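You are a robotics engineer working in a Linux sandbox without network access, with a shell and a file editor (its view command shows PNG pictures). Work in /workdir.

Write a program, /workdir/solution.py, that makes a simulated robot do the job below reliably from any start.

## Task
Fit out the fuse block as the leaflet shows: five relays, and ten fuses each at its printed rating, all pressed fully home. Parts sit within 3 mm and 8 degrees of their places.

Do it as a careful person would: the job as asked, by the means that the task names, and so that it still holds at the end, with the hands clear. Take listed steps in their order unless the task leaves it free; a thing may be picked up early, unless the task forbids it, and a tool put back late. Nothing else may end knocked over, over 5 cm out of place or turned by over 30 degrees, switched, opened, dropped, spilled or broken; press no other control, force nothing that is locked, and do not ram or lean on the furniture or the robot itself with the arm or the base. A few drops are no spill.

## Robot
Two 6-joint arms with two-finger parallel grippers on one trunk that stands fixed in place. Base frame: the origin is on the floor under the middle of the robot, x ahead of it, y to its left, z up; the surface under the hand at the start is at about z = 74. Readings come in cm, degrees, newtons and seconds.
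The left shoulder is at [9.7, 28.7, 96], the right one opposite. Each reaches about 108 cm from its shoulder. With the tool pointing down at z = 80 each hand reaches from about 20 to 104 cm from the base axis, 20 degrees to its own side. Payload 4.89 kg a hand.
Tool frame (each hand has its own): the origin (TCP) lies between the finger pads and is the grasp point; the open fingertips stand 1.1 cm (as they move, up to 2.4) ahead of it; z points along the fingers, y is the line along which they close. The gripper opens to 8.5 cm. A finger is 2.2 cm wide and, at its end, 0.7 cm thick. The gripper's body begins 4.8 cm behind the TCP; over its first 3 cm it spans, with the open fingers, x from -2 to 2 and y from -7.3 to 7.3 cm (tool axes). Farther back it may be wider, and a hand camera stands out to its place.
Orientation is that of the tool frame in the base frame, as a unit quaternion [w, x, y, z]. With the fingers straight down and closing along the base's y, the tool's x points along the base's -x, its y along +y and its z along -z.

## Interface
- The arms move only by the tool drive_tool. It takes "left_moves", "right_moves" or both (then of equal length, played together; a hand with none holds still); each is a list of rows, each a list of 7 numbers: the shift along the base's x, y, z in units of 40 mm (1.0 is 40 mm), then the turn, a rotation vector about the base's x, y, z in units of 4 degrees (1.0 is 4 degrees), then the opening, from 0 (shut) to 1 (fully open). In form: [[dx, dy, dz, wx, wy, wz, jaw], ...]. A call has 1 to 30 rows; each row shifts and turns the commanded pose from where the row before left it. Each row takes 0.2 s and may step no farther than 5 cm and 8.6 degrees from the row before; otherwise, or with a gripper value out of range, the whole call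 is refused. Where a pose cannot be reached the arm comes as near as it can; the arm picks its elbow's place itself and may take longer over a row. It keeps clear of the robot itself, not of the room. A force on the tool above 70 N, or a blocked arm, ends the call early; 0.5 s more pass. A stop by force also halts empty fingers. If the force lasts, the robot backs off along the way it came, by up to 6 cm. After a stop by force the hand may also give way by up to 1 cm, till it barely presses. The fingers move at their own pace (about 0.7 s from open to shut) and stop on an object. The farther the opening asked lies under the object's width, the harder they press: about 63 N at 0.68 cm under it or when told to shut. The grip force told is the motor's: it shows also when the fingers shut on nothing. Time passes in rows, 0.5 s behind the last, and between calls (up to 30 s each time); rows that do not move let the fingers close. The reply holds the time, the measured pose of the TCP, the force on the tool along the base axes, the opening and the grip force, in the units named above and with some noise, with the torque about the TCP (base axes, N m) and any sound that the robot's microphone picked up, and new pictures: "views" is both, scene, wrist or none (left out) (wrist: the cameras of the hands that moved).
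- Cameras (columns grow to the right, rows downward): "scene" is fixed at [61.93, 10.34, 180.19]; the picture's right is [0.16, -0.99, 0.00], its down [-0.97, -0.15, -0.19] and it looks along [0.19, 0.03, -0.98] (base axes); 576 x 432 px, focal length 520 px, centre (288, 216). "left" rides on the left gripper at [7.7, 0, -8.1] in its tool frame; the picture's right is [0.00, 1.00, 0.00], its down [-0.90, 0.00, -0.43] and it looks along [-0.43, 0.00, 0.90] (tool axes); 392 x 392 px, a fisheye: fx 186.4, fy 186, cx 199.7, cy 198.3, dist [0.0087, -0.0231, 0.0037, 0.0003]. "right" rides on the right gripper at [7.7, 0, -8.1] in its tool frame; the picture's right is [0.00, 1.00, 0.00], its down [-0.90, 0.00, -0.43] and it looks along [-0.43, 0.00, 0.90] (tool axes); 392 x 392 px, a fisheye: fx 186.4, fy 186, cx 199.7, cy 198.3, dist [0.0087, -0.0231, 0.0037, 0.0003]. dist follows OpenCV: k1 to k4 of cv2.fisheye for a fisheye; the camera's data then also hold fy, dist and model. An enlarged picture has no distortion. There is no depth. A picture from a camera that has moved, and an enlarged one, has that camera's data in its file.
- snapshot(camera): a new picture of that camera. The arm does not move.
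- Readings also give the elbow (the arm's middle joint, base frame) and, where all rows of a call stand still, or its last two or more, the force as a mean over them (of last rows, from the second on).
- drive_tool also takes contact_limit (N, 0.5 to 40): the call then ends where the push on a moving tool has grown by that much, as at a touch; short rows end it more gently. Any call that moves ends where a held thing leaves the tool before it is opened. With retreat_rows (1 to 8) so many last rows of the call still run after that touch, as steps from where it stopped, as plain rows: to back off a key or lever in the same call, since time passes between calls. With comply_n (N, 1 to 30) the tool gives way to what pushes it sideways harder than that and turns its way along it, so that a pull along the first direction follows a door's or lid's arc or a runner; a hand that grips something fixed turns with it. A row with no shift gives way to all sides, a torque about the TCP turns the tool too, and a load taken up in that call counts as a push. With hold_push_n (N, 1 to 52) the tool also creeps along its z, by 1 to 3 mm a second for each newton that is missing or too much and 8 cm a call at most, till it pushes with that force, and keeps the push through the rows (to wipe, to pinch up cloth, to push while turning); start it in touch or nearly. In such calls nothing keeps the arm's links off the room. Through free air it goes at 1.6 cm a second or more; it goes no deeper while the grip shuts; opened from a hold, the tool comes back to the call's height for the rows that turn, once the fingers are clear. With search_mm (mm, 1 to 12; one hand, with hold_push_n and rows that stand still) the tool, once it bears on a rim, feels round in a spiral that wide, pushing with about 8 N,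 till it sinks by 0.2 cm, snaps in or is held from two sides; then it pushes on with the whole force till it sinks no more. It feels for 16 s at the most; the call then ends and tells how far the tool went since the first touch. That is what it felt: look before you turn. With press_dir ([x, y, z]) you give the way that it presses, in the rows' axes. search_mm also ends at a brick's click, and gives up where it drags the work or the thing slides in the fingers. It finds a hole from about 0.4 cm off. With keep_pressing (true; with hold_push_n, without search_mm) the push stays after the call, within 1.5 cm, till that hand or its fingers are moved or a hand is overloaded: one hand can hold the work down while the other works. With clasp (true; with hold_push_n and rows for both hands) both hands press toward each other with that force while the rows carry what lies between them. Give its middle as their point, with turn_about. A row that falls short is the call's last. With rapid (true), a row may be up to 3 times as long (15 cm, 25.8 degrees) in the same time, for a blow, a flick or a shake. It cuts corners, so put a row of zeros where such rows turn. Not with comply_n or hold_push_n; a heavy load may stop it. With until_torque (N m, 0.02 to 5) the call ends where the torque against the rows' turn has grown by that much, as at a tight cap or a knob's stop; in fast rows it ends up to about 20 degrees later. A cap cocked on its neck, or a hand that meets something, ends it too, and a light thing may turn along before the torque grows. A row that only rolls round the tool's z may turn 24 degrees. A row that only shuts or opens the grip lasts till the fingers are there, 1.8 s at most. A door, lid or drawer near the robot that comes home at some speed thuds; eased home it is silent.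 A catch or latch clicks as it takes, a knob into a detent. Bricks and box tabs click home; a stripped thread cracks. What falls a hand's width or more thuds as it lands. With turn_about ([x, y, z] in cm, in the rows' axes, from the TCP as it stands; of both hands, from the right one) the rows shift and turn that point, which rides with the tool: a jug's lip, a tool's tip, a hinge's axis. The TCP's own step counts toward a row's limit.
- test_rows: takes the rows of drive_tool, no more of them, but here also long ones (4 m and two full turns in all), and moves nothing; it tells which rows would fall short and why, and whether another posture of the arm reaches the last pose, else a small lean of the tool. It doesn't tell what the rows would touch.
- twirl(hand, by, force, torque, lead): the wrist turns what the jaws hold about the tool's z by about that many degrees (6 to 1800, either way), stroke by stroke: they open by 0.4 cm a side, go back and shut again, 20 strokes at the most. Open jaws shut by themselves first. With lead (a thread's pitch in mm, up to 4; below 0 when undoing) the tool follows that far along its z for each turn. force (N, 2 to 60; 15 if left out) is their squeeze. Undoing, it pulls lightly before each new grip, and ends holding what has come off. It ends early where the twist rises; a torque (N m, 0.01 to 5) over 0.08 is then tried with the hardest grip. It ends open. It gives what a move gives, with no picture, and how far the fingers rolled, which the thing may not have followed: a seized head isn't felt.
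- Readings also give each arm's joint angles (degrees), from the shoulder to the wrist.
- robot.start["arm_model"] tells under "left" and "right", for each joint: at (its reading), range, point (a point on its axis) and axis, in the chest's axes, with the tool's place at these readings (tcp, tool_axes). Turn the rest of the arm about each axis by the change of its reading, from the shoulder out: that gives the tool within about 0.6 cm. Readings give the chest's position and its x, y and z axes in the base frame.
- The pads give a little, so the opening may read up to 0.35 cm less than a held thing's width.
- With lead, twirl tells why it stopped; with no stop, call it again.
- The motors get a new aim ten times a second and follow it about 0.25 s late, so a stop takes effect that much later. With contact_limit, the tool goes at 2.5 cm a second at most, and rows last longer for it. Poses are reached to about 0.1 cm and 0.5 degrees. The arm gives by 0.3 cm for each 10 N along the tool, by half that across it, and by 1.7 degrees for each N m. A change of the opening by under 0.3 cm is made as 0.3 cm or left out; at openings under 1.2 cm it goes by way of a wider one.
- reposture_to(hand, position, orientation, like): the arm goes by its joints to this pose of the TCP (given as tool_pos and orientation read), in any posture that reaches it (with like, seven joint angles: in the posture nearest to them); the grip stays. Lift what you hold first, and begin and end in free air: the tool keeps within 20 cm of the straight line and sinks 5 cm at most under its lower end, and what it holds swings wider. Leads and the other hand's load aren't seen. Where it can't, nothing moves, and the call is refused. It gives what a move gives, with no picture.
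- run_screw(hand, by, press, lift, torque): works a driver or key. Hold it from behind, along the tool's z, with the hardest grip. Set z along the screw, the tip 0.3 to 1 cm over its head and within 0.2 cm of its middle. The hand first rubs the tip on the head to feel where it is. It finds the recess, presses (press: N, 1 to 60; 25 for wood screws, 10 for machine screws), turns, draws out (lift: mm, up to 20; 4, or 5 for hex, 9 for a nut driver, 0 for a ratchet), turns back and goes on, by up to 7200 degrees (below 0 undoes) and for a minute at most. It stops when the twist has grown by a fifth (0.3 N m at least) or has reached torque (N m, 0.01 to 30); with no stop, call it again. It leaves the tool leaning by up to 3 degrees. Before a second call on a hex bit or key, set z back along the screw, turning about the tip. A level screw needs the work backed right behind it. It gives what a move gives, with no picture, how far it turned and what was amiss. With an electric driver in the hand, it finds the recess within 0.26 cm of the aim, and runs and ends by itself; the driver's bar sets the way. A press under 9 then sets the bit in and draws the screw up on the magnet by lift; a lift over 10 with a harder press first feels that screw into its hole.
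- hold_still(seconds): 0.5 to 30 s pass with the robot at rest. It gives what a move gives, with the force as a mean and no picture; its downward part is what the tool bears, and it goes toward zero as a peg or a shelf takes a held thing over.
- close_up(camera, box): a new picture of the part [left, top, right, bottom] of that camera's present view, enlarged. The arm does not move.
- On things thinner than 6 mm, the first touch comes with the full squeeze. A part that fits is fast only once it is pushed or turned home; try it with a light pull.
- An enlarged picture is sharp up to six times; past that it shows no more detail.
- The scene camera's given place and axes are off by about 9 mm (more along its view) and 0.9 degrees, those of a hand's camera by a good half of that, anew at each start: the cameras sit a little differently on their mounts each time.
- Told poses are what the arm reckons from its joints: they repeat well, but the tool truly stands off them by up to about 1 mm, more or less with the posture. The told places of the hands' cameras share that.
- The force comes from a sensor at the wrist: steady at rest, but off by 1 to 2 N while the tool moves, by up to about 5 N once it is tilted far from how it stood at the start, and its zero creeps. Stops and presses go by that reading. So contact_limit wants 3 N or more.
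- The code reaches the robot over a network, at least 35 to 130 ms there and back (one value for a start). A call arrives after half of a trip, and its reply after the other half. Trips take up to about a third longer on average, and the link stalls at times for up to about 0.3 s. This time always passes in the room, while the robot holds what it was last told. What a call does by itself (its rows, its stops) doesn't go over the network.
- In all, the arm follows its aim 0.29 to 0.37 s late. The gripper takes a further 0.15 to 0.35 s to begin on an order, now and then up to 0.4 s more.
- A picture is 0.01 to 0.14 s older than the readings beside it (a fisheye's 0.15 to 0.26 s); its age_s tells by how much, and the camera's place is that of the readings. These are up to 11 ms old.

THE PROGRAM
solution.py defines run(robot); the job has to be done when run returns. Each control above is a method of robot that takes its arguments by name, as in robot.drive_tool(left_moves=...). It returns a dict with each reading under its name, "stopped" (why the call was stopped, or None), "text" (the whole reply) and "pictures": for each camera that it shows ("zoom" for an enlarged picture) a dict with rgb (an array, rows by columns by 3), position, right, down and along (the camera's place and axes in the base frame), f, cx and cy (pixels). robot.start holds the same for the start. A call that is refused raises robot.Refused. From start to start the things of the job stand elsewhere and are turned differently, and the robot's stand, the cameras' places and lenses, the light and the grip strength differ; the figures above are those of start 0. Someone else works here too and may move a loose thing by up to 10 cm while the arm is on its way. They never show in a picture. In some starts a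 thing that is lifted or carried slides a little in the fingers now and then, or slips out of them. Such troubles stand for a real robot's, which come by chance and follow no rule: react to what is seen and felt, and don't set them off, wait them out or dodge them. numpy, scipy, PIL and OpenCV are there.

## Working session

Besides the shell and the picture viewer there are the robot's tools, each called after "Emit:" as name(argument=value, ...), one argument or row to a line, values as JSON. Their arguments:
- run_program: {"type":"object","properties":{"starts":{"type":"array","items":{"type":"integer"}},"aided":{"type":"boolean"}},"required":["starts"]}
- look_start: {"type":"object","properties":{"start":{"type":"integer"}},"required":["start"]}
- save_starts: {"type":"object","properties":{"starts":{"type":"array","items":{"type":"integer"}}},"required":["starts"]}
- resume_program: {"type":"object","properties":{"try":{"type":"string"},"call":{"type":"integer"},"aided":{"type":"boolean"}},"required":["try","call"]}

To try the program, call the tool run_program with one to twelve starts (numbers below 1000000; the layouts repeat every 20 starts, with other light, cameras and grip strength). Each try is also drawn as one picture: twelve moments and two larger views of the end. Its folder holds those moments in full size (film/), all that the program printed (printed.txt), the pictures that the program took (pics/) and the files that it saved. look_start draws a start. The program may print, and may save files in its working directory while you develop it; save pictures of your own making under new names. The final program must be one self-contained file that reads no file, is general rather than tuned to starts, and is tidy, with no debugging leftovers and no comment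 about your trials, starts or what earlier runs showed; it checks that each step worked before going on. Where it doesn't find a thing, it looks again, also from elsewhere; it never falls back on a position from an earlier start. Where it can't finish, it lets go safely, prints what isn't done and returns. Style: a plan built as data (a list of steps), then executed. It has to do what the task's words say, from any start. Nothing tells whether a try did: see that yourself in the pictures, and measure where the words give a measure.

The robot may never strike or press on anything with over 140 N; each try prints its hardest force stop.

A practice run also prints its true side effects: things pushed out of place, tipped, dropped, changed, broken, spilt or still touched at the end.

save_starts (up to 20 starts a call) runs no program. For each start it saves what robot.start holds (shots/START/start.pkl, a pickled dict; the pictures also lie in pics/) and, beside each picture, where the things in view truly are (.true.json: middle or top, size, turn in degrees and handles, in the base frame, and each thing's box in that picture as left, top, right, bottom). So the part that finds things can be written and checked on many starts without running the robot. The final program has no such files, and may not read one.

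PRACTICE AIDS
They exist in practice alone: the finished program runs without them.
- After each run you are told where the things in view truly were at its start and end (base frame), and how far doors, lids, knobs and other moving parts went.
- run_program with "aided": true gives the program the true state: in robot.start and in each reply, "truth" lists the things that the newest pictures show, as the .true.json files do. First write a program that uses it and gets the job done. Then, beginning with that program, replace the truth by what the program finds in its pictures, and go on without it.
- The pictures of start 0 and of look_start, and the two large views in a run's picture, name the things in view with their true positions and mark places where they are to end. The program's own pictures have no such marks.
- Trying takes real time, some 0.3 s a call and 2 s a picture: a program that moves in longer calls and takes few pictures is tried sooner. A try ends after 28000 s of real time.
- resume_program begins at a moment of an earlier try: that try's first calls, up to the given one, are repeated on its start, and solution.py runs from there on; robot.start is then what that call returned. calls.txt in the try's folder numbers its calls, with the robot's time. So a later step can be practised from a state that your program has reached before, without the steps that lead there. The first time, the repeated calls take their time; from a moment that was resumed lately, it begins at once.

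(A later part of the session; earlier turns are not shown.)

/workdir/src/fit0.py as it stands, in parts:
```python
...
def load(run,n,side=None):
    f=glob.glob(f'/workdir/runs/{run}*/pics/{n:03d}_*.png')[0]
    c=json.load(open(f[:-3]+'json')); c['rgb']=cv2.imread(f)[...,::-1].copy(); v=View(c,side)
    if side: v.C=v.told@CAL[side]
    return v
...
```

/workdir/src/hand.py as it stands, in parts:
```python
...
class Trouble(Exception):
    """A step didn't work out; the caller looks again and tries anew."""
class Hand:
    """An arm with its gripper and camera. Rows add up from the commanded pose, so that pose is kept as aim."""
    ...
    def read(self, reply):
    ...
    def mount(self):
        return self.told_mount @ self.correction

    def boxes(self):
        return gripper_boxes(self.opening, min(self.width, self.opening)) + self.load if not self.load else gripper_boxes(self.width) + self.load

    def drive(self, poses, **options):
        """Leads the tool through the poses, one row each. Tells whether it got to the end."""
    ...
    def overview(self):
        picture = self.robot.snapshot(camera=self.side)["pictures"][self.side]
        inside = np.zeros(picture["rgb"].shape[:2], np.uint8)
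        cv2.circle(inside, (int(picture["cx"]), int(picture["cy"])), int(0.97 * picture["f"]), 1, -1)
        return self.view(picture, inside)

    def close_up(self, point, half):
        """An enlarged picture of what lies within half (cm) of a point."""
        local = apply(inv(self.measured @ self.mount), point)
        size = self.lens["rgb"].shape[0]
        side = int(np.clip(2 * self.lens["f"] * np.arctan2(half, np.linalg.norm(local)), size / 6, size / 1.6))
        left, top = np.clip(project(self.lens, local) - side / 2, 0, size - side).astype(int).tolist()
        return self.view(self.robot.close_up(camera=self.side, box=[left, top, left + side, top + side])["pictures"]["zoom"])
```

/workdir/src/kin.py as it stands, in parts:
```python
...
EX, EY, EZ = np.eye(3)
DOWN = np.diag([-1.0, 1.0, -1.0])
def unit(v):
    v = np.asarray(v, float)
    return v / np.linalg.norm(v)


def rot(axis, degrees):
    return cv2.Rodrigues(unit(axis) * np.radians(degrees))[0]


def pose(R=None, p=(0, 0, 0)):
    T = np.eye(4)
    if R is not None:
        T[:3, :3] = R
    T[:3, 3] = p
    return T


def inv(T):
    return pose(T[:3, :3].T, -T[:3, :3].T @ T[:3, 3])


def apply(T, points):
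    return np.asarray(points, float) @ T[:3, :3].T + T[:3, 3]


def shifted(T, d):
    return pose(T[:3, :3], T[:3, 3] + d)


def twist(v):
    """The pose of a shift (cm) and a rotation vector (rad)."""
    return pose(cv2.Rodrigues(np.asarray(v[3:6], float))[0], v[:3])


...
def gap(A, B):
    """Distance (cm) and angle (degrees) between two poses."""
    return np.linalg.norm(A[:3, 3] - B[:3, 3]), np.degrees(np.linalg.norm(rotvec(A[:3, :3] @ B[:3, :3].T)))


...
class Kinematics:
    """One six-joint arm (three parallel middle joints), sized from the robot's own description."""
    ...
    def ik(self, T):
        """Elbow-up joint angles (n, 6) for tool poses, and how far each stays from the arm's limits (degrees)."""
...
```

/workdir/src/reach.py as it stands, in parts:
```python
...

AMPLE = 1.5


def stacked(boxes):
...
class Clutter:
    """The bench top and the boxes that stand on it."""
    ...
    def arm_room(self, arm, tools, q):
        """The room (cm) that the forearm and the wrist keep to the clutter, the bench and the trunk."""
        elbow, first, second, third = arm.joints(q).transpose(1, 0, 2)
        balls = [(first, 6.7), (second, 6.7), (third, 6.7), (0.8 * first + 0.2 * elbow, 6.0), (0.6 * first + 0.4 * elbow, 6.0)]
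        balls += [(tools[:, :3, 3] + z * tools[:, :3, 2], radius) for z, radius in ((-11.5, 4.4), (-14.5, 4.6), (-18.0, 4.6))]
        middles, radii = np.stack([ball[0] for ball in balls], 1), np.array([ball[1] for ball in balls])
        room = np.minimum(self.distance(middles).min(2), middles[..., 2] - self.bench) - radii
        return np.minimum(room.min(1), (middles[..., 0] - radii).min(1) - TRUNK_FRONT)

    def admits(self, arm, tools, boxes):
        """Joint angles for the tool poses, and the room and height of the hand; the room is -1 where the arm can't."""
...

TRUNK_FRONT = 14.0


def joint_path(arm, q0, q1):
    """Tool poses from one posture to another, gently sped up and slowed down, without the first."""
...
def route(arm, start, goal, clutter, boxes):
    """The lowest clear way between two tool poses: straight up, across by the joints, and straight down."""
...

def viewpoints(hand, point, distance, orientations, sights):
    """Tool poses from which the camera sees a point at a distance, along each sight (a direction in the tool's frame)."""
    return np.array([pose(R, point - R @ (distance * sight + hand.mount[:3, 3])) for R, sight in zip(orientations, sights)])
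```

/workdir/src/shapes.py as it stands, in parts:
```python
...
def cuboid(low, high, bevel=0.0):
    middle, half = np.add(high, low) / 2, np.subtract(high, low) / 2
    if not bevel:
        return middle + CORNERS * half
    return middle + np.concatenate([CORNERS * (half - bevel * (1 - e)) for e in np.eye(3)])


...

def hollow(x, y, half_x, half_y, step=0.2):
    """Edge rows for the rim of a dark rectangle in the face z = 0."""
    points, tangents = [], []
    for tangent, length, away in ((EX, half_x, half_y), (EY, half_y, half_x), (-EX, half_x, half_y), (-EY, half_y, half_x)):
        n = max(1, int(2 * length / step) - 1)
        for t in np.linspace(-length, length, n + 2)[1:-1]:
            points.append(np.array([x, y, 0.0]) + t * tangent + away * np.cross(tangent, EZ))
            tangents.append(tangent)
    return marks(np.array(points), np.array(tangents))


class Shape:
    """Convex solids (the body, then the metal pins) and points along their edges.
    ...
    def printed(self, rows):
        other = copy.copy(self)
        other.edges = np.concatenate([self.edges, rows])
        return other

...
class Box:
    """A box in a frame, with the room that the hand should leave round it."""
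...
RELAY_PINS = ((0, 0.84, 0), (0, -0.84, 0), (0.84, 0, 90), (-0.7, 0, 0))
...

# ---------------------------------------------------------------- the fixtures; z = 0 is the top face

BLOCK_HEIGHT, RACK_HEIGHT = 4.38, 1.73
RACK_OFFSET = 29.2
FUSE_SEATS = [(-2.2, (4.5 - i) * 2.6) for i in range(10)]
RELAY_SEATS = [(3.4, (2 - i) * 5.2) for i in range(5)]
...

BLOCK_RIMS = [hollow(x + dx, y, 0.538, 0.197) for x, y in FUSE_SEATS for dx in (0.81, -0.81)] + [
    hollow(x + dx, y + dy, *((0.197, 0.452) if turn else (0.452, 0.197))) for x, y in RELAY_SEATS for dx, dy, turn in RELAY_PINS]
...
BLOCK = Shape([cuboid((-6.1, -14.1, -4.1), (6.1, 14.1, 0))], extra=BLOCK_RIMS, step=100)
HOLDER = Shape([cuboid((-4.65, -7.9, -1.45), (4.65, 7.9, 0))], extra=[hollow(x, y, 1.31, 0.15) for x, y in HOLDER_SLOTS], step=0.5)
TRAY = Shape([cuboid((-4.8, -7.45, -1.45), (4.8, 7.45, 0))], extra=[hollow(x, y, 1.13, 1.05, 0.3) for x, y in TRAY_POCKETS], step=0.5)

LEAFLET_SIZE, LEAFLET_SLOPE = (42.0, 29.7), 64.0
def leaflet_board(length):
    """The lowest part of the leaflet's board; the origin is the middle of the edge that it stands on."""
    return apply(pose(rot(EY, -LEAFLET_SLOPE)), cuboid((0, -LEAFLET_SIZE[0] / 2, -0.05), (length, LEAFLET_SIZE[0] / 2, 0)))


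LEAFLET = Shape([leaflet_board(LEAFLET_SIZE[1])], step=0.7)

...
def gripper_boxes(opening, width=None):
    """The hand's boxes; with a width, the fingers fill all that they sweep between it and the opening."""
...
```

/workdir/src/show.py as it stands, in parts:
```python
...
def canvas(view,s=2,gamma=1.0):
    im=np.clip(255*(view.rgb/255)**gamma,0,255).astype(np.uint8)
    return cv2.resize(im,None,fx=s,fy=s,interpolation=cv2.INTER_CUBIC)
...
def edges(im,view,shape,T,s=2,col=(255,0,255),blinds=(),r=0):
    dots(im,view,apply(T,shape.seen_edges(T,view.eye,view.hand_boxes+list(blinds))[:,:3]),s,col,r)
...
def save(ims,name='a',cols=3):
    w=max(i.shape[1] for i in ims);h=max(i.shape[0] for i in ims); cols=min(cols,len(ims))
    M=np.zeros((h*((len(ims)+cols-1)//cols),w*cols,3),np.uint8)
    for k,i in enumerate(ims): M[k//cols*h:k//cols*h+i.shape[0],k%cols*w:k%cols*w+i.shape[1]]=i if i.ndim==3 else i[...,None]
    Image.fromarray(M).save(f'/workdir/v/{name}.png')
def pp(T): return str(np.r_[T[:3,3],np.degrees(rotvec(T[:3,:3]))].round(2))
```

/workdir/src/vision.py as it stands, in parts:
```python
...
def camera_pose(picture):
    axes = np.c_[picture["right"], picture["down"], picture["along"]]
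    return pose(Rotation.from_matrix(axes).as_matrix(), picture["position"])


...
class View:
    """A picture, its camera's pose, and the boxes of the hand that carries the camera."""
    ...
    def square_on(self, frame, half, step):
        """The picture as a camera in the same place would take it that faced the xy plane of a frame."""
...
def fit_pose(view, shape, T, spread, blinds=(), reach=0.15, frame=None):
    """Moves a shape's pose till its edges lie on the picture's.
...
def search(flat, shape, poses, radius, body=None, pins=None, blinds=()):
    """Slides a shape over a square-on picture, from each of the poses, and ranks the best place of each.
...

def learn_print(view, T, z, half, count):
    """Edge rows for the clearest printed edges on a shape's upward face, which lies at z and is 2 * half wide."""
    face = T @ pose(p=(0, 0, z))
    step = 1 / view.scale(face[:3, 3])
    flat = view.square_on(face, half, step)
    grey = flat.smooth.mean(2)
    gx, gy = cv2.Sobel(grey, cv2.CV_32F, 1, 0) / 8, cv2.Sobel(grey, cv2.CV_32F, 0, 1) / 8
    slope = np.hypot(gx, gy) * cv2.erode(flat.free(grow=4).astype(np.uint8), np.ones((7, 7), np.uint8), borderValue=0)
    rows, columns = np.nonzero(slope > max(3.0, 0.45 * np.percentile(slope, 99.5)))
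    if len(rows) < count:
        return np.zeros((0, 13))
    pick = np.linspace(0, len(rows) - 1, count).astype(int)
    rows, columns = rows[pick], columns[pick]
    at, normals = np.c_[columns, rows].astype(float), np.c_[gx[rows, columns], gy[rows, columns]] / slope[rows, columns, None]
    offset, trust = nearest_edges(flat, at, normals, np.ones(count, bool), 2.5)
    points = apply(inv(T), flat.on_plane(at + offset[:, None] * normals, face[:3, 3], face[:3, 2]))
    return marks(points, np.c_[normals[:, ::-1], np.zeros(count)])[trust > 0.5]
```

```bash
cd /workdir && python - <<'E'
s=open('/workdir/src/shapes.py').read()
s=s.replace('''def hollow(x, y, half_x, half_y, step=0.2):
    """Edge rows for the rim of a dark rectangle in the face z = 0."""''','''def hollow(x, y, half_x, half_y, z=0.0, step=0.2):
    """Edge rows for the rim of a dark rectangle in an upward face."""''').replace("np.array([x, y, 0.0]) + t * tangent","np.array([x, y, z]) + t * tangent")
i=s.index('BLOCK_RIMS ='); j=s.index('HOLDER = Shape')
s=s[:i]+'''BLOCK_SLOTS = [(x + dx, y, 0.418, 0.077) for x, y in FUSE_SEATS for dx in (0.81, -0.81)] + [
    (x + dx, y + dy, *((0.077, 0.332) if turn else (0.332, 0.077))) for x, y in RELAY_SEATS for dx, dy, turn in RELAY_PINS]
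BLOCK_RIMS = [hollow(x, y, a + flare, b + flare, z, 0.25) for x, y, a, b in BLOCK_SLOTS for flare, z in ((0.12, 0), (0, -0.14))]
BLOCK_PRINT_Z = -0.12
BLOCK_OUTLINE = Shape([cuboid((-6.1, -14.1, -4.1), (6.1, 14.1, BLOCK_PRINT_Z))], step=0.4)
BLOCK = Shape([cuboid((-6.1, -14.1, -4.1), (6.1, 14.1, -0.2))], extra=BLOCK_RIMS, step=100)
'''+s[j:]
s=s.replace("hollow(x, y, 1.13, 1.05, 0.3)","hollow(x, y, 1.13, 1.05, step=0.3)")
s=s.replace("# ---------------------------------------------------------------- the fixtures; z = 0 is the top face","# ---------------------------------------------------------------- the fixtures; z = 0 is the face that parts rest on")
open('/workdir/src/shapes.py','w').write(s)
s=open('/workdir/src/vision.py').read()
s=s.replace('''def learn_print(view, T, z, half, count):
    """Edge rows for the clearest printed edges on a shape's upward face, which lies at z and is 2 * half wide."""
    face = T @ pose(p=(0, 0, z))''','''def learn_print(view, T, middle, half, count):
    """Edge rows for the clearest printed edges within a rectangle on the upward face of a shape at T."""
    face = T @ pose(p=middle)''')
open('/workdir/src/vision.py','w').write(s)
s=open('/workdir/src/reach.py').read()
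s=s[:s.index('def viewpoints')].rstrip()+'\n'
s=s.replace("TRUNK_FRONT = 14.0\n\n\n","").replace("AMPLE = 1.5\n","AMPLE = 1.5\nTRUNK_FRONT = 14.0\n")
open('/workdir/src/reach.py','w').write(s)
s=open('/workdir/src/hand.py').read()
s=s.replace("return gripper_boxes(self.opening, min(self.width, self.opening)) + self.load if not self.load else gripper_boxes(self.width) + self.load","return gripper_boxes(self.width) + self.load")
open('/workdir/src/hand.py','w').write(s)
E
cat > src/site.py <<'E'
E
rm src/site.py
cat > src/bench.py <<'E'
from reach import *  # build: drop

# ---------------------------------------------------------------- the bench and its fixtures

BENCH_GUESS = 74.0
PARKING = (38.0, 64.0, 107.0)

# How the hand is turned (yaw, lean outward, lean sideways; degrees) for each calibration view, and the block's y looked at.
CALIBRATION_VIEWS = [((0, 0, 0), 7), ((0, 0, 0), -7), ((60, 15, 25), -3), ((105, 15, 0), 0),
                     ((0, 30, 0), 3), ((-60, 15, -25), 3), ((-105, 15, 0), 0)]


def level(T):
    """The pose without its tilt."""
    return pose(rot(EZ, np.degrees(np.arctan2(T[1, 0], T[0, 0]))), T[:3, 3])


def turned(T, yaws):
    return [T @ pose(rot(EZ, yaw)) for yaw in yaws]


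def brightness(flat):
    """Log brightness against the picture's usual one, which is the bench's."""
    value = np.log(flat.smooth.max(2) + 10)
    return value - np.median(value[flat.inside > 0])


def darkness(flat):
    return np.clip((-brightness(flat) - 0.35) * 4, -1, 1)


def paleness(flat):
    """Near 1 where the picture is light and much bluer than wood."""
    blue = np.log(flat.smooth[..., 2] + 10)
    return np.clip((blue - np.median(blue[flat.inside > 0]) - 0.2) * 6, -1, 1)


def hand_turn(outward, yaw, lean, sideways):
    return rot(np.cross(EZ, outward), -lean) @ rot(outward, sideways) @ rot(EZ, yaw) @ DOWN


class Bench:
    """Knows where the fixed things stand, and moves the hands among them."""

    def __init__(self, robot):
        self.robot = robot
        self.hands = {side: Hand(robot, side) for side in ("left", "right")}
        self.block = self.leaflet = None
        self.racks = {"holder": pose(p=(0, RACK_OFFSET, RACK_HEIGHT - BLOCK_HEIGHT)),
                      "tray": pose(p=(0, -RACK_OFFSET, RACK_HEIGHT - BLOCK_HEIGHT))}
        self.block_shape = BLOCK
        self.busy = None
        self.parts = []

    # ---- the room

    @property
    def top(self):
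        return BENCH_GUESS if self.block is None else self.block[2, 3] - BLOCK_HEIGHT

    def fixture(self, name):
        return self.block if name == "block" else self.block @ self.racks[name]

    def fixture_boxes(self):
        boxes = [Box(self.block, (6.0, -11.2, -BLOCK_HEIGHT), (10.6, -7.8, -0.6))]
        for name, height, half, flange, bolts in FIXTURE_SIZES:
            frame = self.fixture(name)
            boxes += [Box(frame, (-half[0], -half[1], -height), (half[0], half[1], 0)),
                      Box(frame, (-flange[0], -flange[1], -height), (flange[0], flange[1], 0.32 - height))]
            boxes += [Box(frame, (x - 0.5, y - 0.5, -height), (x + 0.5, y + 0.5, 0.8 - height)) for x, y in bolts]
        return boxes

    def leaflet_boxes(self):
        if self.leaflet is None:
            return [Box(self.block, (11, -45, -BLOCK_HEIGHT), (50, 45, 24))]
        frame, (width, length) = self.block @ self.leaflet, LEAFLET_SIZE
        return [Box(frame @ pose(rot(EY, -LEAFLET_SLOPE)), (0, -width / 2, -14), (length, width / 2, 0), 0.8)]

    def clutter(self, hand, skip=()):
        """All that this hand has to keep off, but for the parts to skip."""
        other = self.hands["left" if hand.side == "right" else "right"]
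        boxes = [Box(other.measured, (-9, -9, -32), (10, 9, 2), 2.0)]
        if self.block is not None:
            boxes += self.fixture_boxes() + self.leaflet_boxes() + [Box(self.block, (31, -90, -BLOCK_HEIGHT), (80, 90, 90))]
        return Clutter(self.top, boxes + [box for part in self.parts if part not in skip for box in part.boxes()])

    # ---- moving

    def parking(self, hand):
        return pose(DOWN, np.array(PARKING) * (1, 1 if hand.side == "left" else -1, 1))

    def park(self, hand):
        if gap(hand.measured, self.parking(hand))[0] > 3:
            self.travel(hand, self.parking(hand))

    def take_turn(self, hand):
        """One hand works at a time; the other waits at the robot's side."""
        for other in self.hands.values():
            if other is not hand:
                self.park(other)

    def travel(self, hand, goal, skip=()):
        clutter, boxes = self.clutter(hand, skip), hand.boxes()
        path = route(hand.arm, hand.aim, goal, clutter, boxes)
        if path is None:
            halt = pose(DOWN, (50, self.parking(hand)[1, 3] / 2, PARKING[2]))
            legs = route(hand.arm, hand.aim, halt, clutter, boxes), route(hand.arm, halt, goal, clutter, boxes)
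            if None in legs:
                raise Trouble("there is no clear way")
            path = legs[0] + legs[1]
        if not hand.drive(path + [goal]):
            raise Trouble(f"the {hand.side} hand was stopped on its way ({hand.stopped})")

    def viewpoints(self, hand, point, distance):
        """Tool poses from which the camera sees a point at a distance, and the lines of sight."""
        outward = unit((point - hand.arm.base) * (1, 1, 0))
        turns = np.array([hand_turn(outward, *angles) for angles in
                          itertools.product(range(-180, 180, 15), (-15, 0, 15, 30, 45), (-25, 0, 25))])
        sights = np.array([rot(EY, -angle) @ EZ for angle in (16, 0, 28, -12)])
        tools = np.tile(np.eye(4), (len(sights), len(turns), 1, 1))
        tools[..., :3, :3] = turns
        tools[..., :3, 3] = point - np.einsum("tij,sj->sti", turns, distance * sights + hand.mount[:3, 3])
        return tools.reshape(-1, 4, 4), np.einsum("tij,sj->sti", turns, sights).reshape(-1, 3)

    def go_to_cheapest(self, hand, tools, cost):
        order = np.argsort(cost)
        for batch in np.array_split(order, 12):
            _, room, low = self.clutter(hand).admits(hand.arm, tools[batch], hand.boxes())
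            for i in batch[(room > 1.3) & (low > 2)][:3]:
                if route(hand.arm, hand.aim, tools[i], self.clutter(hand), hand.boxes()) is not None:
                    self.travel(hand, tools[i])
                    return hand.drive([tools[i]] * 2)
        raise Trouble("there is no place to look from")

    def look_from(self, hand, point, distance, direction=-EZ, near=None):
        """Brings the camera to see a point from as near a direction as may be, in a posture near the given one."""
        self.take_turn(hand)
        tools, sights = self.viewpoints(hand, point, distance)
        swing = np.abs(hand.arm.ik(tools)[0] - (hand.joints if near is None else near)).max(1)
        askew = np.degrees(np.arccos(np.clip(sights @ direction, -1, 1)))
        self.go_to_cheapest(hand, tools, askew + 0.1 * swing + 10 * (1 + tools[:, 2, 2]))

    # ---- finding the fixtures

    def find_block(self):
        """Looks for the long dark box: in the first pictures, then in new ones with the arms out of the way."""
        plane = pose(p=(75, 0, BENCH_GUESS + BLOCK_HEIGHT))

        def views():
            yield self.robot.start["pictures"]["scene"], None
            for hand in self.hands.values():
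                yield None, hand
                self.park(hand)
            yield self.robot.snapshot(camera="scene")["pictures"]["scene"], None
            for hand in self.hands.values():
                self.look_from(hand, np.array([60, hand.arm.base[1] / 3, BENCH_GUESS]), 48)
                yield None, hand

        for picture, hand in views():
            view = hand.overview() if hand else View(picture, camera_pose(picture))
            flat = view.square_on(plane, (52, 60), 0.4)
            score, block = search(flat, BLOCK_OUTLINE, turned(plane, range(-40, 41, 4)), 38, darkness(flat))[0]
            if score > 0.85:
                self.block = block
                return
        raise Trouble("the fuse block isn't to be seen")

    def find_leaflet(self, side):
        """From high above: sets the block's place right, and finds where the leaflet's board stands behind it."""
        hand = self.hands[side]
        for across, lean in ((0, 0.15), (12, 0.3), (-12, 0.3)):
            self.look_from(hand, apply(self.block, (4, across, 0)), 38, unit((lean, 0, -1)))
            view = hand.overview()
            flat = view.square_on(self.block, (16, 24), 0.2)
            score, block = search(flat, BLOCK_OUTLINE, turned(self.block, range(-8, 9, 2)), 6, darkness(flat))[0]
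            if score < 0.8:
                continue
            self.block = level(fit_pose(view, BLOCK_OUTLINE, block, (0.5, 0.5, 0.3, 0.3, 0.3, 1.5), reach=0.5)[0])
            guess = self.block @ pose(p=(19, 0, -BLOCK_HEIGHT))
            flat = view.square_on(guess, (28, 52), 0.4)
            score, leaflet = search(flat, LEAFLET_FOOT, turned(guess, range(-30, 31, 3)), 14, paleness(flat))[0]
            leaflet, fit = fit_pose(view, LEAFLET, leaflet, (1.0, 1.5, 0.1, 0.1, 2, 2), reach=0.8, frame=leaflet)
            self.note("leaflet", view, score, fit, leaflet)  # build: drop
            if score > 0.35:
                self.leaflet = inv(self.block) @ level(leaflet)
                return
        raise Trouble("the leaflet isn't to be seen")

    def calibrate(self, side):
        """Looks at the block from several sides, to learn how the camera truly sits on the hand."""
        hand, sightings = self.hands[side], []
        self.take_turn(hand)
        for angles, y in CALIBRATION_VIEWS * 2:
            point = apply(self.block, (0, y, 0))
            tools, _ = self.viewpoints(hand, point, 21)
            wanted = hand_turn(unit((point - hand.arm.base) * (1, 1, 0)), *angles)
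            self.go_to_cheapest(hand, tools, 3 - np.einsum("nij,ij->n", tools[:, :3, :3], wanted) + np.linspace(0, 0.01, len(tools)))
            view = hand.close_up(point, 8.6)
            flat = view.square_on(self.block, (8, 16), 0.07)
            _, block = search(flat, self.block_shape, turned(self.block, (-2, -1, 0, 1, 2)), 1.25)[0]
            for reach in (0.25, 0.12):
                block, score = fit_pose(view, self.block_shape, block, (0.5, 0.5, 0.8, 1, 1, 1), reach=reach, frame=pose(p=point))
            self.note("calib", view, score, block)  # build: drop
            if score < 0.72:
                continue
            if abs(y) == 7 and len(self.block_shape.edges) < len(BLOCK.edges) + 400:
                self.block_shape = self.block_shape.printed(learn_print(view, block, (0, y, BLOCK_PRINT_Z), (5.6, 6.6), 300))
            sightings.append((view.T @ inv(hand.correction), inv(view.T) @ block, y))
            if self.solve_mount(hand, sightings) < 0.12 and len(sightings) >= len(CALIBRATION_VIEWS):
                return
        if len(sightings) < 4:
            raise Trouble(f"the {side} camera doesn't make out the block's slots")

    def solve_mount(self, hand, sightings):
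        """The camera's offset and the block's pose that agree best with the sightings; returns the misfit (cm)."""
        def block(x):
            return shifted(self.block @ twist((0, 0, 0, 0, 0, x[9])), x[6:9])

        def misses(x):
            rows = []
            for told, seen, y in sightings:
                probes = np.array([(-5, y - 6, 0), (5, y - 6, 0), (-5, y + 6, 0), (5, y + 6, 0)])
                rows.append((apply(inv(told @ twist(x[:6])) @ block(x), probes) - apply(seen, probes)) * (1, 1, 0.6))
            return np.ravel(rows)

        spread = np.array([0.5, 0.5, 0.5, 0.008, 0.008, 0.008, 2, 2, 1, 0.1])
        x = least_squares(lambda x: np.r_[misses(x) / 0.05, x / spread], np.zeros(10), loss="soft_l1", f_scale=2).x
        misfit = np.sqrt(np.mean(misses(x) ** 2))
        hand.correction, self.block = twist(x[:6]), block(x)
        self.note("mount", None, misfit, hand.correction, self.block)  # build: drop
        return misfit
E
python - <<'E'
s=open('/workdir/src/shapes.py').read()
s=s.replace('''LEAFLET = Shape([leaflet_board(LEAFLET_SIZE[1])], step=0.7)''','''LEAFLET, LEAFLET_FOOT = (Shape([leaflet_board(length)], step=0.7) for length in (LEAFLET_SIZE[1], 9))''')
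s=s.replace('''BLOCK_SLOTS =''','''# Name, height, half size of the body and of the flange, and the bolts.
FIXTURE_SIZES = [("block", BLOCK_HEIGHT, (6.2, 14.1), (6.3, 16.5), list(itertools.product((5, -5), (15.4, -15.4)))),
                 ("holder", RACK_HEIGHT, (4.65, 7.9), (4.65, 9.7), [(0, 9.1), (0, -9.1)]),
                 ("tray", RACK_HEIGHT, (4.8, 7.45), (4.8, 9.2), [(0, 8.5), (0, -8.5)])]

BLOCK_SLOTS =''')
open('/workdir/src/shapes.py','w').write(s)
E
cat > solution.py <<'E'
import sys; sys.path.insert(0,'/workdir/src')
from bench import *
import pickle
from show import pp
class B(Bench):
    notes=[]
    def note(s,tag,view,*a):
        s.notes.append((tag,view,a))
        if tag!='mount': print(tag,*[pp(x) if isinstance(x,np.ndarray) else round(x,2) for x in a])
def run(robot):
    b=B(robot); b.notes=[]; out={}
    try:
        b.find_block(); print('block',pp(b.block))
        b.find_leaflet('right')
        for side in ('right','left'):
            b.calibrate(side); m=[n for n in b.notes if n[0]=='mount'][-1][2]; out[side]=(b.block,b.hands[side].correction)
            s=1 if side=='left' else -1; h=b.hands[side]
            for p in ((-12,s*26,-BLOCK_HEIGHT),(9,s*28,-BLOCK_HEIGHT)):
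                b.look_from(h,apply(b.block,p),38); b.notes.append(('over',h.overview(),(side,)))
                if p[0]<0:
                    b.notes.append(('rack',h.close_up(b.fixture('holder' if s>0 else 'tray')[:3,3],10),(side,)))
                    b.notes.append(('truth',None,robot.snapshot(camera=side).get('truth')))
                for t in robot.snapshot(camera=side)['truth']:
                    if t['tilt']>20 and ('fuse' in t['name'])==(s>0): b.notes.append(('part',h.close_up(np.array(t['centre']),5),(side,t)))
        for side in out: print(side,pp(out[side][0]),pp(out[side][1]))
    finally:
        pickle.dump((b.notes,b.block,b.leaflet,out),open('notes.pkl','wb'))
E
```

```text
(no output)
```

Emit:
run_program(
  starts=[0,17],
  aided=true,
)

```text
start 0: the program crashed; ended at 0 s after 0 calls; force stops 0; side effects: none; picture: runs/007_start0/film.png
truly, at the start (base frame, cm): green fuse middle [101.3, 37.6, 74.4], turned -3.0 degrees; red fuse middle [84.0, 35.5, 76.2], turned -90.0 degrees; yellow fuse middle [96.8, 24.1, 74.4], turned -67.0 degrees; blue fuse middle [72.3, 29.4, 74.4], turned -61.0 degrees; orange fuse middle [89.0, 40.7, 76.2], turned -90.0 degrees; yellow fuse middle [84.0, 38.1, 76.2], turned -90.0 degrees; green fuse middle [77.4, 37.7, 74.4], turned -79.0 degrees; orange fuse middle [86.3, 21.5, 74.7], turned 90.0 degrees; blue fuse middle [89.0, 32.9, 76.2], turned -90.0 degrees; red fuse middle [89.0, 38.1, 76.2], turned -90.0 degrees; black relay middle [96.1, -20.4, 75.4], turned 59.0 degrees; blue relay middle [84.0, -29.2, 76.5], turned -90.0 degrees; round flasher relay middle [96.3, -11.6, 75.5], turned -145.0 degrees; grey relay middle [73.7, -1.4, 75.4], turned -145.0 degrees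; black relay middle [84.0, -24.2, 76.5], turned -90.0 degrees; purple fuse middle [84.0, 40.7, 76.2], turned -90.0 degrees
truly, at the end (base frame, cm): green fuse middle [101.3, 37.6, 74.4], turned -3.0 degrees; red fuse middle [84.0, 35.5, 76.2], turned -90.0 degrees; yellow fuse middle [96.8, 24.1, 74.4], turned -67.0 degrees; blue fuse middle [72.3, 29.4, 74.4], turned -61.0 degrees; orange fuse middle [89.0, 40.7, 76.2], turned -90.0 degrees; yellow fuse middle [84.0, 38.1, 76.2], turned -90.0 degrees; green fuse middle [77.4, 37.7, 74.4], turned -79.0 degrees; orange fuse middle [86.3, 21.5, 74.7], turned 90.0 degrees; blue fuse middle [89.0, 32.9, 76.2], turned -90.0 degrees; red fuse middle [89.0, 38.1, 76.2], turned -90.0 degrees; black relay middle [96.1, -20.4, 75.4], turned 59.0 degrees; blue relay middle [84.0, -29.2, 76.5], turned -90.0 degrees; round flasher relay middle [96.3, -11.6, 75.5], turned -145.0 degrees; grey relay middle [73.7, -1.4, 75.4], turned -145.0 degrees; black relay middle [84.0, -24.2, 76.5], turned -90.0 degrees; purple fuse middle [84.0, 40.7, 76.2], turned -90.0 degrees
block [86.02  4.9  78.38  0.    0.    0.  ]
Traceback (most recent call last):
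  File "solution.py", line 14, in run
    b.find_leaflet('right')
    ~~~~~~~~~~~~~~^^^^^^^^^
  File "/workdir/src/bench.py", line 172, in find_leaflet
    self.look_from(hand, apply(self.block, (4, across, 0)), 38, unit((lean, 0, -1)))
    ~~~~~~~~~~~~~~^^^^^^^^^^^^^^^^^^^^^^^^^^^^^^^^^^^^^^^^^^^^^^^^^^^^^^^^^^^^^^^^^^
  File "/workdir/src/bench.py", line 137, in look_from
    self.take_turn(hand)
    ~~~~~~~~~~~~~~^^^^^^
  File "/workdir/src/bench.py", line 100, in take_turn
    self.park(other)
    ~~~~~~~~~^^^^^^^
  File "/workdir/src/bench.py", line 94, in park
    self.travel(hand, self.parking(hand))
    ~~~~~~~~~~~^^^^^^^^^^^^^^^^^^^^^^^^^^
  File "/workdir/src/bench.py", line 109, in travel
    raise Trouble("there is no clear way")
hand.Trouble: there is no clear way

start 17: the program crashed; ended at 0 s after 0 calls; force stops 0; side effects: none; picture: runs/007_start17/film.png
truly, at the start (base frame, cm): green fuse middle [80.8, 27.0, 74.4], turned -5.0 degrees; red fuse middle [53.4, 21.9, 74.4], turned 166.0 degrees; yellow fuse middle [86.5, 14.3, 74.4], turned 86.0 degrees; blue fuse middle [64.0, 20.3, 76.2], turned -90.0 degrees; orange fuse middle [86.4, 20.9, 74.4], turned 9.0 degrees; yellow fuse middle [64.0, 28.1, 76.2], turned -90.0 degrees; green fuse middle [64.0, 22.9, 76.2], turned -90.0 degrees; orange fuse middle [76.0, 12.4, 74.4], turned 73.0 degrees; blue fuse middle [80.3, 21.0, 74.4], turned -109.0 degrees; red fuse middle [69.0, 28.1, 76.2], turned -90.0 degrees; black relay middle [73.8, -45.6, 75.4], turned 66.0 degrees; blue relay middle [62.7, -50.8, 75.4], turned 161.0 degrees; round flasher relay middle [69.0, -29.2, 76.8], turned -90.0 degrees; grey relay middle [56.9, -30.7, 75.4], turned -76.0 degrees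; black relay middle [51.4, -28.2, 75.4], turned 1.0 degrees; purple fuse middle [64.0, 30.7, 76.2], turned -90.0 degrees
truly, at the end (base frame, cm): green fuse middle [80.8, 27.0, 74.4], turned -5.0 degrees; red fuse middle [53.4, 21.9, 74.4], turned 166.0 degrees; yellow fuse middle [86.5, 14.3, 74.4], turned 86.0 degrees; blue fuse middle [64.0, 20.3, 76.2], turned -90.0 degrees; orange fuse middle [86.4, 20.9, 74.4], turned 9.0 degrees; yellow fuse middle [64.0, 28.1, 76.2], turned -90.0 degrees; green fuse middle [64.0, 22.9, 76.2], turned -90.0 degrees; orange fuse middle [76.0, 12.4, 74.4], turned 73.0 degrees; blue fuse middle [80.3, 21.0, 74.4], turned -109.0 degrees; red fuse middle [69.0, 28.1, 76.2], turned -90.0 degrees; black relay middle [73.8, -45.6, 75.4], turned 66.0 degrees; blue relay middle [62.7, -50.8, 75.4], turned 161.0 degrees; round flasher relay middle [69.0, -29.2, 76.8], turned -90.0 degrees; grey relay middle [56.9, -30.7, 75.4], turned -76.0 degrees; black relay middle [51.4, -28.2, 75.4], turned 1.0 degrees; purple fuse middle [64.0, 30.7, 76.2], turned -90.0 degrees
block [69.2  -4.14 78.38  0.    0.    0.  ]
Traceback (most recent call last):
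  File "solution.py", line 14, in run
    b.find_leaflet('right')
    ~~~~~~~~~~~~~~^^^^^^^^^
  File "/workdir/src/bench.py", line 172, in find_leaflet
    self.look_from(hand, apply(self.block, (4, across, 0)), 38, unit((lean, 0, -1)))
    ~~~~~~~~~~~~~~^^^^^^^^^^^^^^^^^^^^^^^^^^^^^^^^^^^^^^^^^^^^^^^^^^^^^^^^^^^^^^^^^^
  File "/workdir/src/bench.py", line 137, in look_from
    self.take_turn(hand)
    ~~~~~~~~~~~~~~^^^^^^
  File "/workdir/src/bench.py", line 100, in take_turn
    self.park(other)
    ~~~~~~~~~^^^^^^^
  File "/workdir/src/bench.py", line 94, in park
    self.travel(hand, self.parking(hand))
    ~~~~~~~~~~~^^^^^^^^^^^^^^^^^^^^^^^^^^
  File "/workdir/src/bench.py", line 109, in travel
    raise Trouble("there is no clear way")
hand.Trouble: there is no clear way
```

```bash
cd /workdir && python - <<'E'
s=open('/workdir/src/reach.py').read()
s=s.replace("TRUNK_FRONT = 14.0\n","").replace('''        return np.minimum(room.min(1), (middles[..., 0] - radii).min(1) - TRUNK_FRONT)''','''        return room.min(1)''').replace("keep to the clutter, the bench and the trunk","keep to the clutter and the bench")
open('/workdir/src/reach.py','w').write(s)
s=open('/workdir/src/bench.py').read()
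s=s.replace("boxes = [Box(other.measured, (-9, -9, -32), (10, 9, 2), 2.0)]","boxes = [TRUNK, Box(other.measured, (-9, -9, -32), (10, 9, 2), 2.0)]")
s=s.replace("PARKING = (38.0, 64.0, 107.0)\n","PARKING = (40.0, 64.0, 107.0)\nTRUNK = Box(np.eye(4), (-25, -50, 0), (14, 50, 103), 2.0)\n")
open('/workdir/src/bench.py','w').write(s)
E
cat > src/mock.py <<'E'
"""kinematic stand-in for the robot (development only)"""
from show import *
class Mock:
    class Refused(Exception): pass
    def __init__(s,k):
        s.start=pickle.load(open(f'/workdir/shots/{k}/start.pkl','rb')); s.r=dict(s.start); s.T={}; s.K={}; s.calls=0; s.rows=0; s.held={'left':0,'right':0}
        for side in ('left','right'):
            w,x,y,z=s.r[side+'_orientation']; s.T[side]=pose(Rotation.from_quat([x,y,z,w]).as_matrix(),s.r[side+'_tool_pos']); s.K[side]=Kinematics(s.start,side)
    def drive_tool(s,**kw):
        s.calls+=1
        for side in ('left','right'):
            rows=kw.get(side+'_moves')
            if rows is None: continue
            assert 1<=len(rows)<=30; s.rows+=len(rows)
            for row in rows:
                row=np.array(row); assert np.linalg.norm(row[:3])*4<5 and np.linalg.norm(row[3:6])*4<8.6,row
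                T=s.T[side]; s.T[side]=pose(cv2.Rodrigues(np.radians(4*row[3:6]))[0]@T[:3,:3],T[:3,3]+4*row[:3])
                q,room=s.K[side].ik(s.T[side]); assert room[0]>0,(q,room)
            x,y,z,w=Rotation.from_matrix(s.T[side][:3,:3]).as_quat(); j=np.zeros(7); j[s.K[side].used]=q[0]
            s.r={**s.r,side+'_orientation':[w,x,y,z],side+'_tool_pos':list(s.T[side][:3,3]),side+'_joint angles':list(j),side+'_width':max(s.held[side],row[6]*8.5),'stopped':None}
        return s.r
def truth(k):
    out={}
    for n in ('scene','left','right'):
        for t in json.load(open(f'/workdir/shots/{k}/pics/000_{n}.true.json'))['things']: out[(t['name'],*t['centre'])]=t
    return list(out.values())
def true_block(k):
    return pose(p=np.array([t for t in truth(k) if t['name']=='purple fuse'][0]['centre'])+[2.45,-35.7,2.18])
E
cat > t.py <<'E'
import sys; sys.path.insert(0,'src')
from mock import *
from bench import *
for k in (0,8,13,11):
    m=Mock(k); b=Bench(m); b.block=true_block(k); t=time.time()
    h=b.hands['right']; b.look_from(h,apply(b.block,(4,0,0)),38,unit((.15,0,-1))); print(k,pp(h.measured@inv(pose(DOWN))),h.joints)
    b.leaflet=pose(rot(EZ,-8),(18,2.5,-BLOCK_HEIGHT))
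    for side in ('right','left'):
        hand=b.hands[side]; b.take_turn(hand)
        for angles,y in CALIBRATION_VIEWS:
            point = apply(b.block, (0, y, 0))
            tools, _ = b.viewpoints(hand, point, 21)
            wanted = hand_turn(unit((point - hand.arm.base) * (1, 1, 0)), *angles)
            b.go_to_cheapest(hand, tools, 3 - np.einsum("nij,ij->n", tools[:, :3, :3], wanted) + np.linspace(0, 0.01, len(tools)))
            print(round(gap(hand.measured,pose(wanted))[1]),end=' ')
        s=1 if side=='left' else -1
        for p in ((-12,s*26,-BLOCK_HEIGHT),(9,s*28,-BLOCK_HEIGHT)):
            b.look_from(hand,apply(b.block,p),38); print((hand.measured@hand.mount)[:3,3]-apply(b.block,p),end='')
        print()
    print(m.calls,m.rows,time.time()-t)
E
python t.py
```

```text
0 [ 87.66  -5.36 107.14  13.47  -8.07 -59.64] [14.533 52.718 28.074 95.331 86.269 75.009]
15 0 0 0 0 0 0 [ 0.  0. 38.][ 0.  0. 38.]
0 0 0 0 0 0 0 [ 0.  0. 38.][ 0.  0. 38.]
40 313 0.517230749130249
8 [ 65.08  -2.27 105.5   13.69  21.69 -44.27] [15.073 31.148 63.756 85.773 66.627 58.18 ]
0 0 0 0 0 0 0 [ 0.  0. 38.][ 0.  0. 38.]
0 0 0 0 0 0 0 [ 0.  0. 38.][ 0.  0. 38.]
40 299 0.5455489158630371
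13 [ 89.87 -16.59 108.42   8.87 -12.31 -29.83] [ 7.081 48.299 34.355 97.248 86.492 37.53 ]
0 0 0 0 0 0 0 [ 0.  0. 38.][ 0.  0. 38.]
0 15 0 0 0 0 0 [ 0. -0. 38.][-0.961  0.076 37.988]
40 319 0.5134463310241699
11 [ 79.03  -6.72 110.03  -0.34 -15.39  44.74] [ 15.855  35.68   53.85  104.467  88.607 -28.962]
0 0 0 0 0 0 0 [ 0.  0. 38.][ 0. -0. 38.]
0 0 0 0 0 0 0 [ 0.  0. 38.][ 0.  0. 38.]
40 308 0.5439059734344482
```

Emit:
run_program(
  starts=[17],
  aided=true,
)

```text
start 17: the program ran to its end; ended at 100 s after 87 calls; force stops 0; side effects: none; picture: runs/008_start17/film.png
truly, at the start (base frame, cm): green fuse middle [80.8, 27.0, 74.4], turned -5.0 degrees; red fuse middle [53.4, 21.9, 74.4], turned 166.0 degrees; yellow fuse middle [86.5, 14.3, 74.4], turned 86.0 degrees; blue fuse middle [64.0, 20.3, 76.2], turned -90.0 degrees; orange fuse middle [86.4, 20.9, 74.4], turned 9.0 degrees; yellow fuse middle [64.0, 28.1, 76.2], turned -90.0 degrees; green fuse middle [64.0, 22.9, 76.2], turned -90.0 degrees; orange fuse middle [76.0, 12.4, 74.4], turned 73.0 degrees; blue fuse middle [80.3, 21.0, 74.4], turned -109.0 degrees; red fuse middle [69.0, 28.1, 76.2], turned -90.0 degrees; black relay middle [73.8, -45.6, 75.4], turned 66.0 degrees; blue relay middle [62.7, -50.8, 75.4], turned 161.0 degrees; round flasher relay middle [69.0, -29.2, 76.8], turned -90.0 degrees; grey relay middle [56.9, -30.7, 75.4], turned -76.0 degrees; black relay middle [51.4, -28.2, 75.4], turned 1.0 degrees; purple fuse middle [64.0, 30.7, 76.2], turned -90.0 degrees
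truly, at the end (base frame, cm): green fuse middle [80.8, 27.0, 74.4], turned -5.0 degrees; red fuse middle [53.4, 21.9, 74.4], turned 166.0 degrees; yellow fuse middle [86.5, 14.3, 74.4], turned 86.0 degrees; blue fuse middle [64.0, 20.3, 76.2], turned -90.0 degrees; orange fuse middle [86.4, 20.9, 74.4], turned 9.0 degrees; yellow fuse middle [64.0, 28.1, 76.2], turned -90.0 degrees; green fuse middle [64.0, 22.9, 76.2], turned -90.0 degrees; orange fuse middle [76.0, 12.4, 74.4], turned 73.0 degrees; blue fuse middle [80.3, 21.0, 74.4], turned -109.0 degrees; red fuse middle [69.0, 28.1, 76.2], turned -90.0 degrees; black relay middle [73.8, -45.6, 75.4], turned 66.0 degrees; blue relay middle [62.7, -50.8, 75.4], turned 161.0 degrees; round flasher relay middle [69.0, -29.2, 76.8], turned -90.0 degrees; grey relay middle [56.9, -30.7, 75.4], turned -76.0 degrees; black relay middle [51.4, -28.2, 75.4], turned 1.0 degrees; brown fuse middle [64.0, 17.7, 76.2], turned -90.0 degrees
block [69.2  -4.14 78.38  0.    0.    0.  ]
leaflet 0.45 0.78 [83.93 -9.96 74.02  0.08  1.06 -9.94]
calib 0.93 [66.36 -5.37 78.11 -0.19  0.31  0.26]
calib 0.95 [66.33 -5.31 78.15 -0.19  0.08  0.25]
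calib 0.95 [66.73 -5.04 78.02 -0.17  0.06  0.08]
calib 0.98 [66.54 -5.09 78.16 -0.11 -0.13  0.02]
calib 0.98 [66.5  -4.97 78.45  0.04 -0.01  0.08]
calib 0.96 [66.5  -4.99 78.45  0.09  0.06  0.05]
calib 0.98 [66.49 -5.   78.43  0.12 -0.05  0.07]
calib 0.95 [66.13 -4.76 77.46  0.91  0.28 -0.49]
calib 0.96 [66.36 -4.99 77.76  0.18  0.08 -0.52]
calib 0.96 [66.76 -5.05 77.6  -0.09  0.23  0.06]
calib 0.97 [66.34 -5.11 77.69 -0.08  0.    0.02]
calib 0.98 [66.56 -5.   78.34  0.15  0.03  0.12]
calib 0.9 [66.51 -5.   78.35  0.06 -0.08  0.06]
calib 0.98 [66.53 -5.   78.37  0.   -0.07  0.07]
right [66.5  -4.99 78.45  0.    0.    0.02] [ 0.32  0.2  -0.29 -0.35  0.09  0.32]
left [66.52 -4.99 78.38  0.    0.    0.07] [ 0.01  0.52 -0.64 -0.32 -0.47 -0.85]
```

```bash
cd /workdir && cat > t.py <<'E'
import sys; sys.path.insert(0,'src')
from mock import *
from bench import *
run=sys.argv[1]; k=int(run.split('start')[1])%20
notes,block,leaf,out=pickle.load(open(f'runs/{run}/notes.pkl','rb'))
b=Bench(Mock(k)); b.block=block; b.leaflet=leaf; ims=[]
for tag,v,a in notes:
    if tag=='mount': print(round(a[0],3),end=' ')
    if tag=='leaflet':
        im=canvas(v,2); edges(im,v,LEAFLET,a[2],r=1); ims.append(im)
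    if tag=='rack':
        im=canvas(v,2); boxes(im,v,b.fixture_boxes()); n='holder' if a[0]=='left' else 'tray'; edges(im,v,HOLDER if n=='holder' else TRAY,b.fixture(n)); ims.append(im)
    if tag=='over' and len(ims)==2:
        im=canvas(v,2); boxes(im,v,b.fixture_boxes()+v.hand_boxes); ims.append(im)
save(ims,'a',2)
E
python t.py 008_start17
```

```text
0.006 0.006 0.006 0.007 0.01 0.01 0.011 0.014 0.009 0.007 0.006 0.007 0.008 0.008 
```

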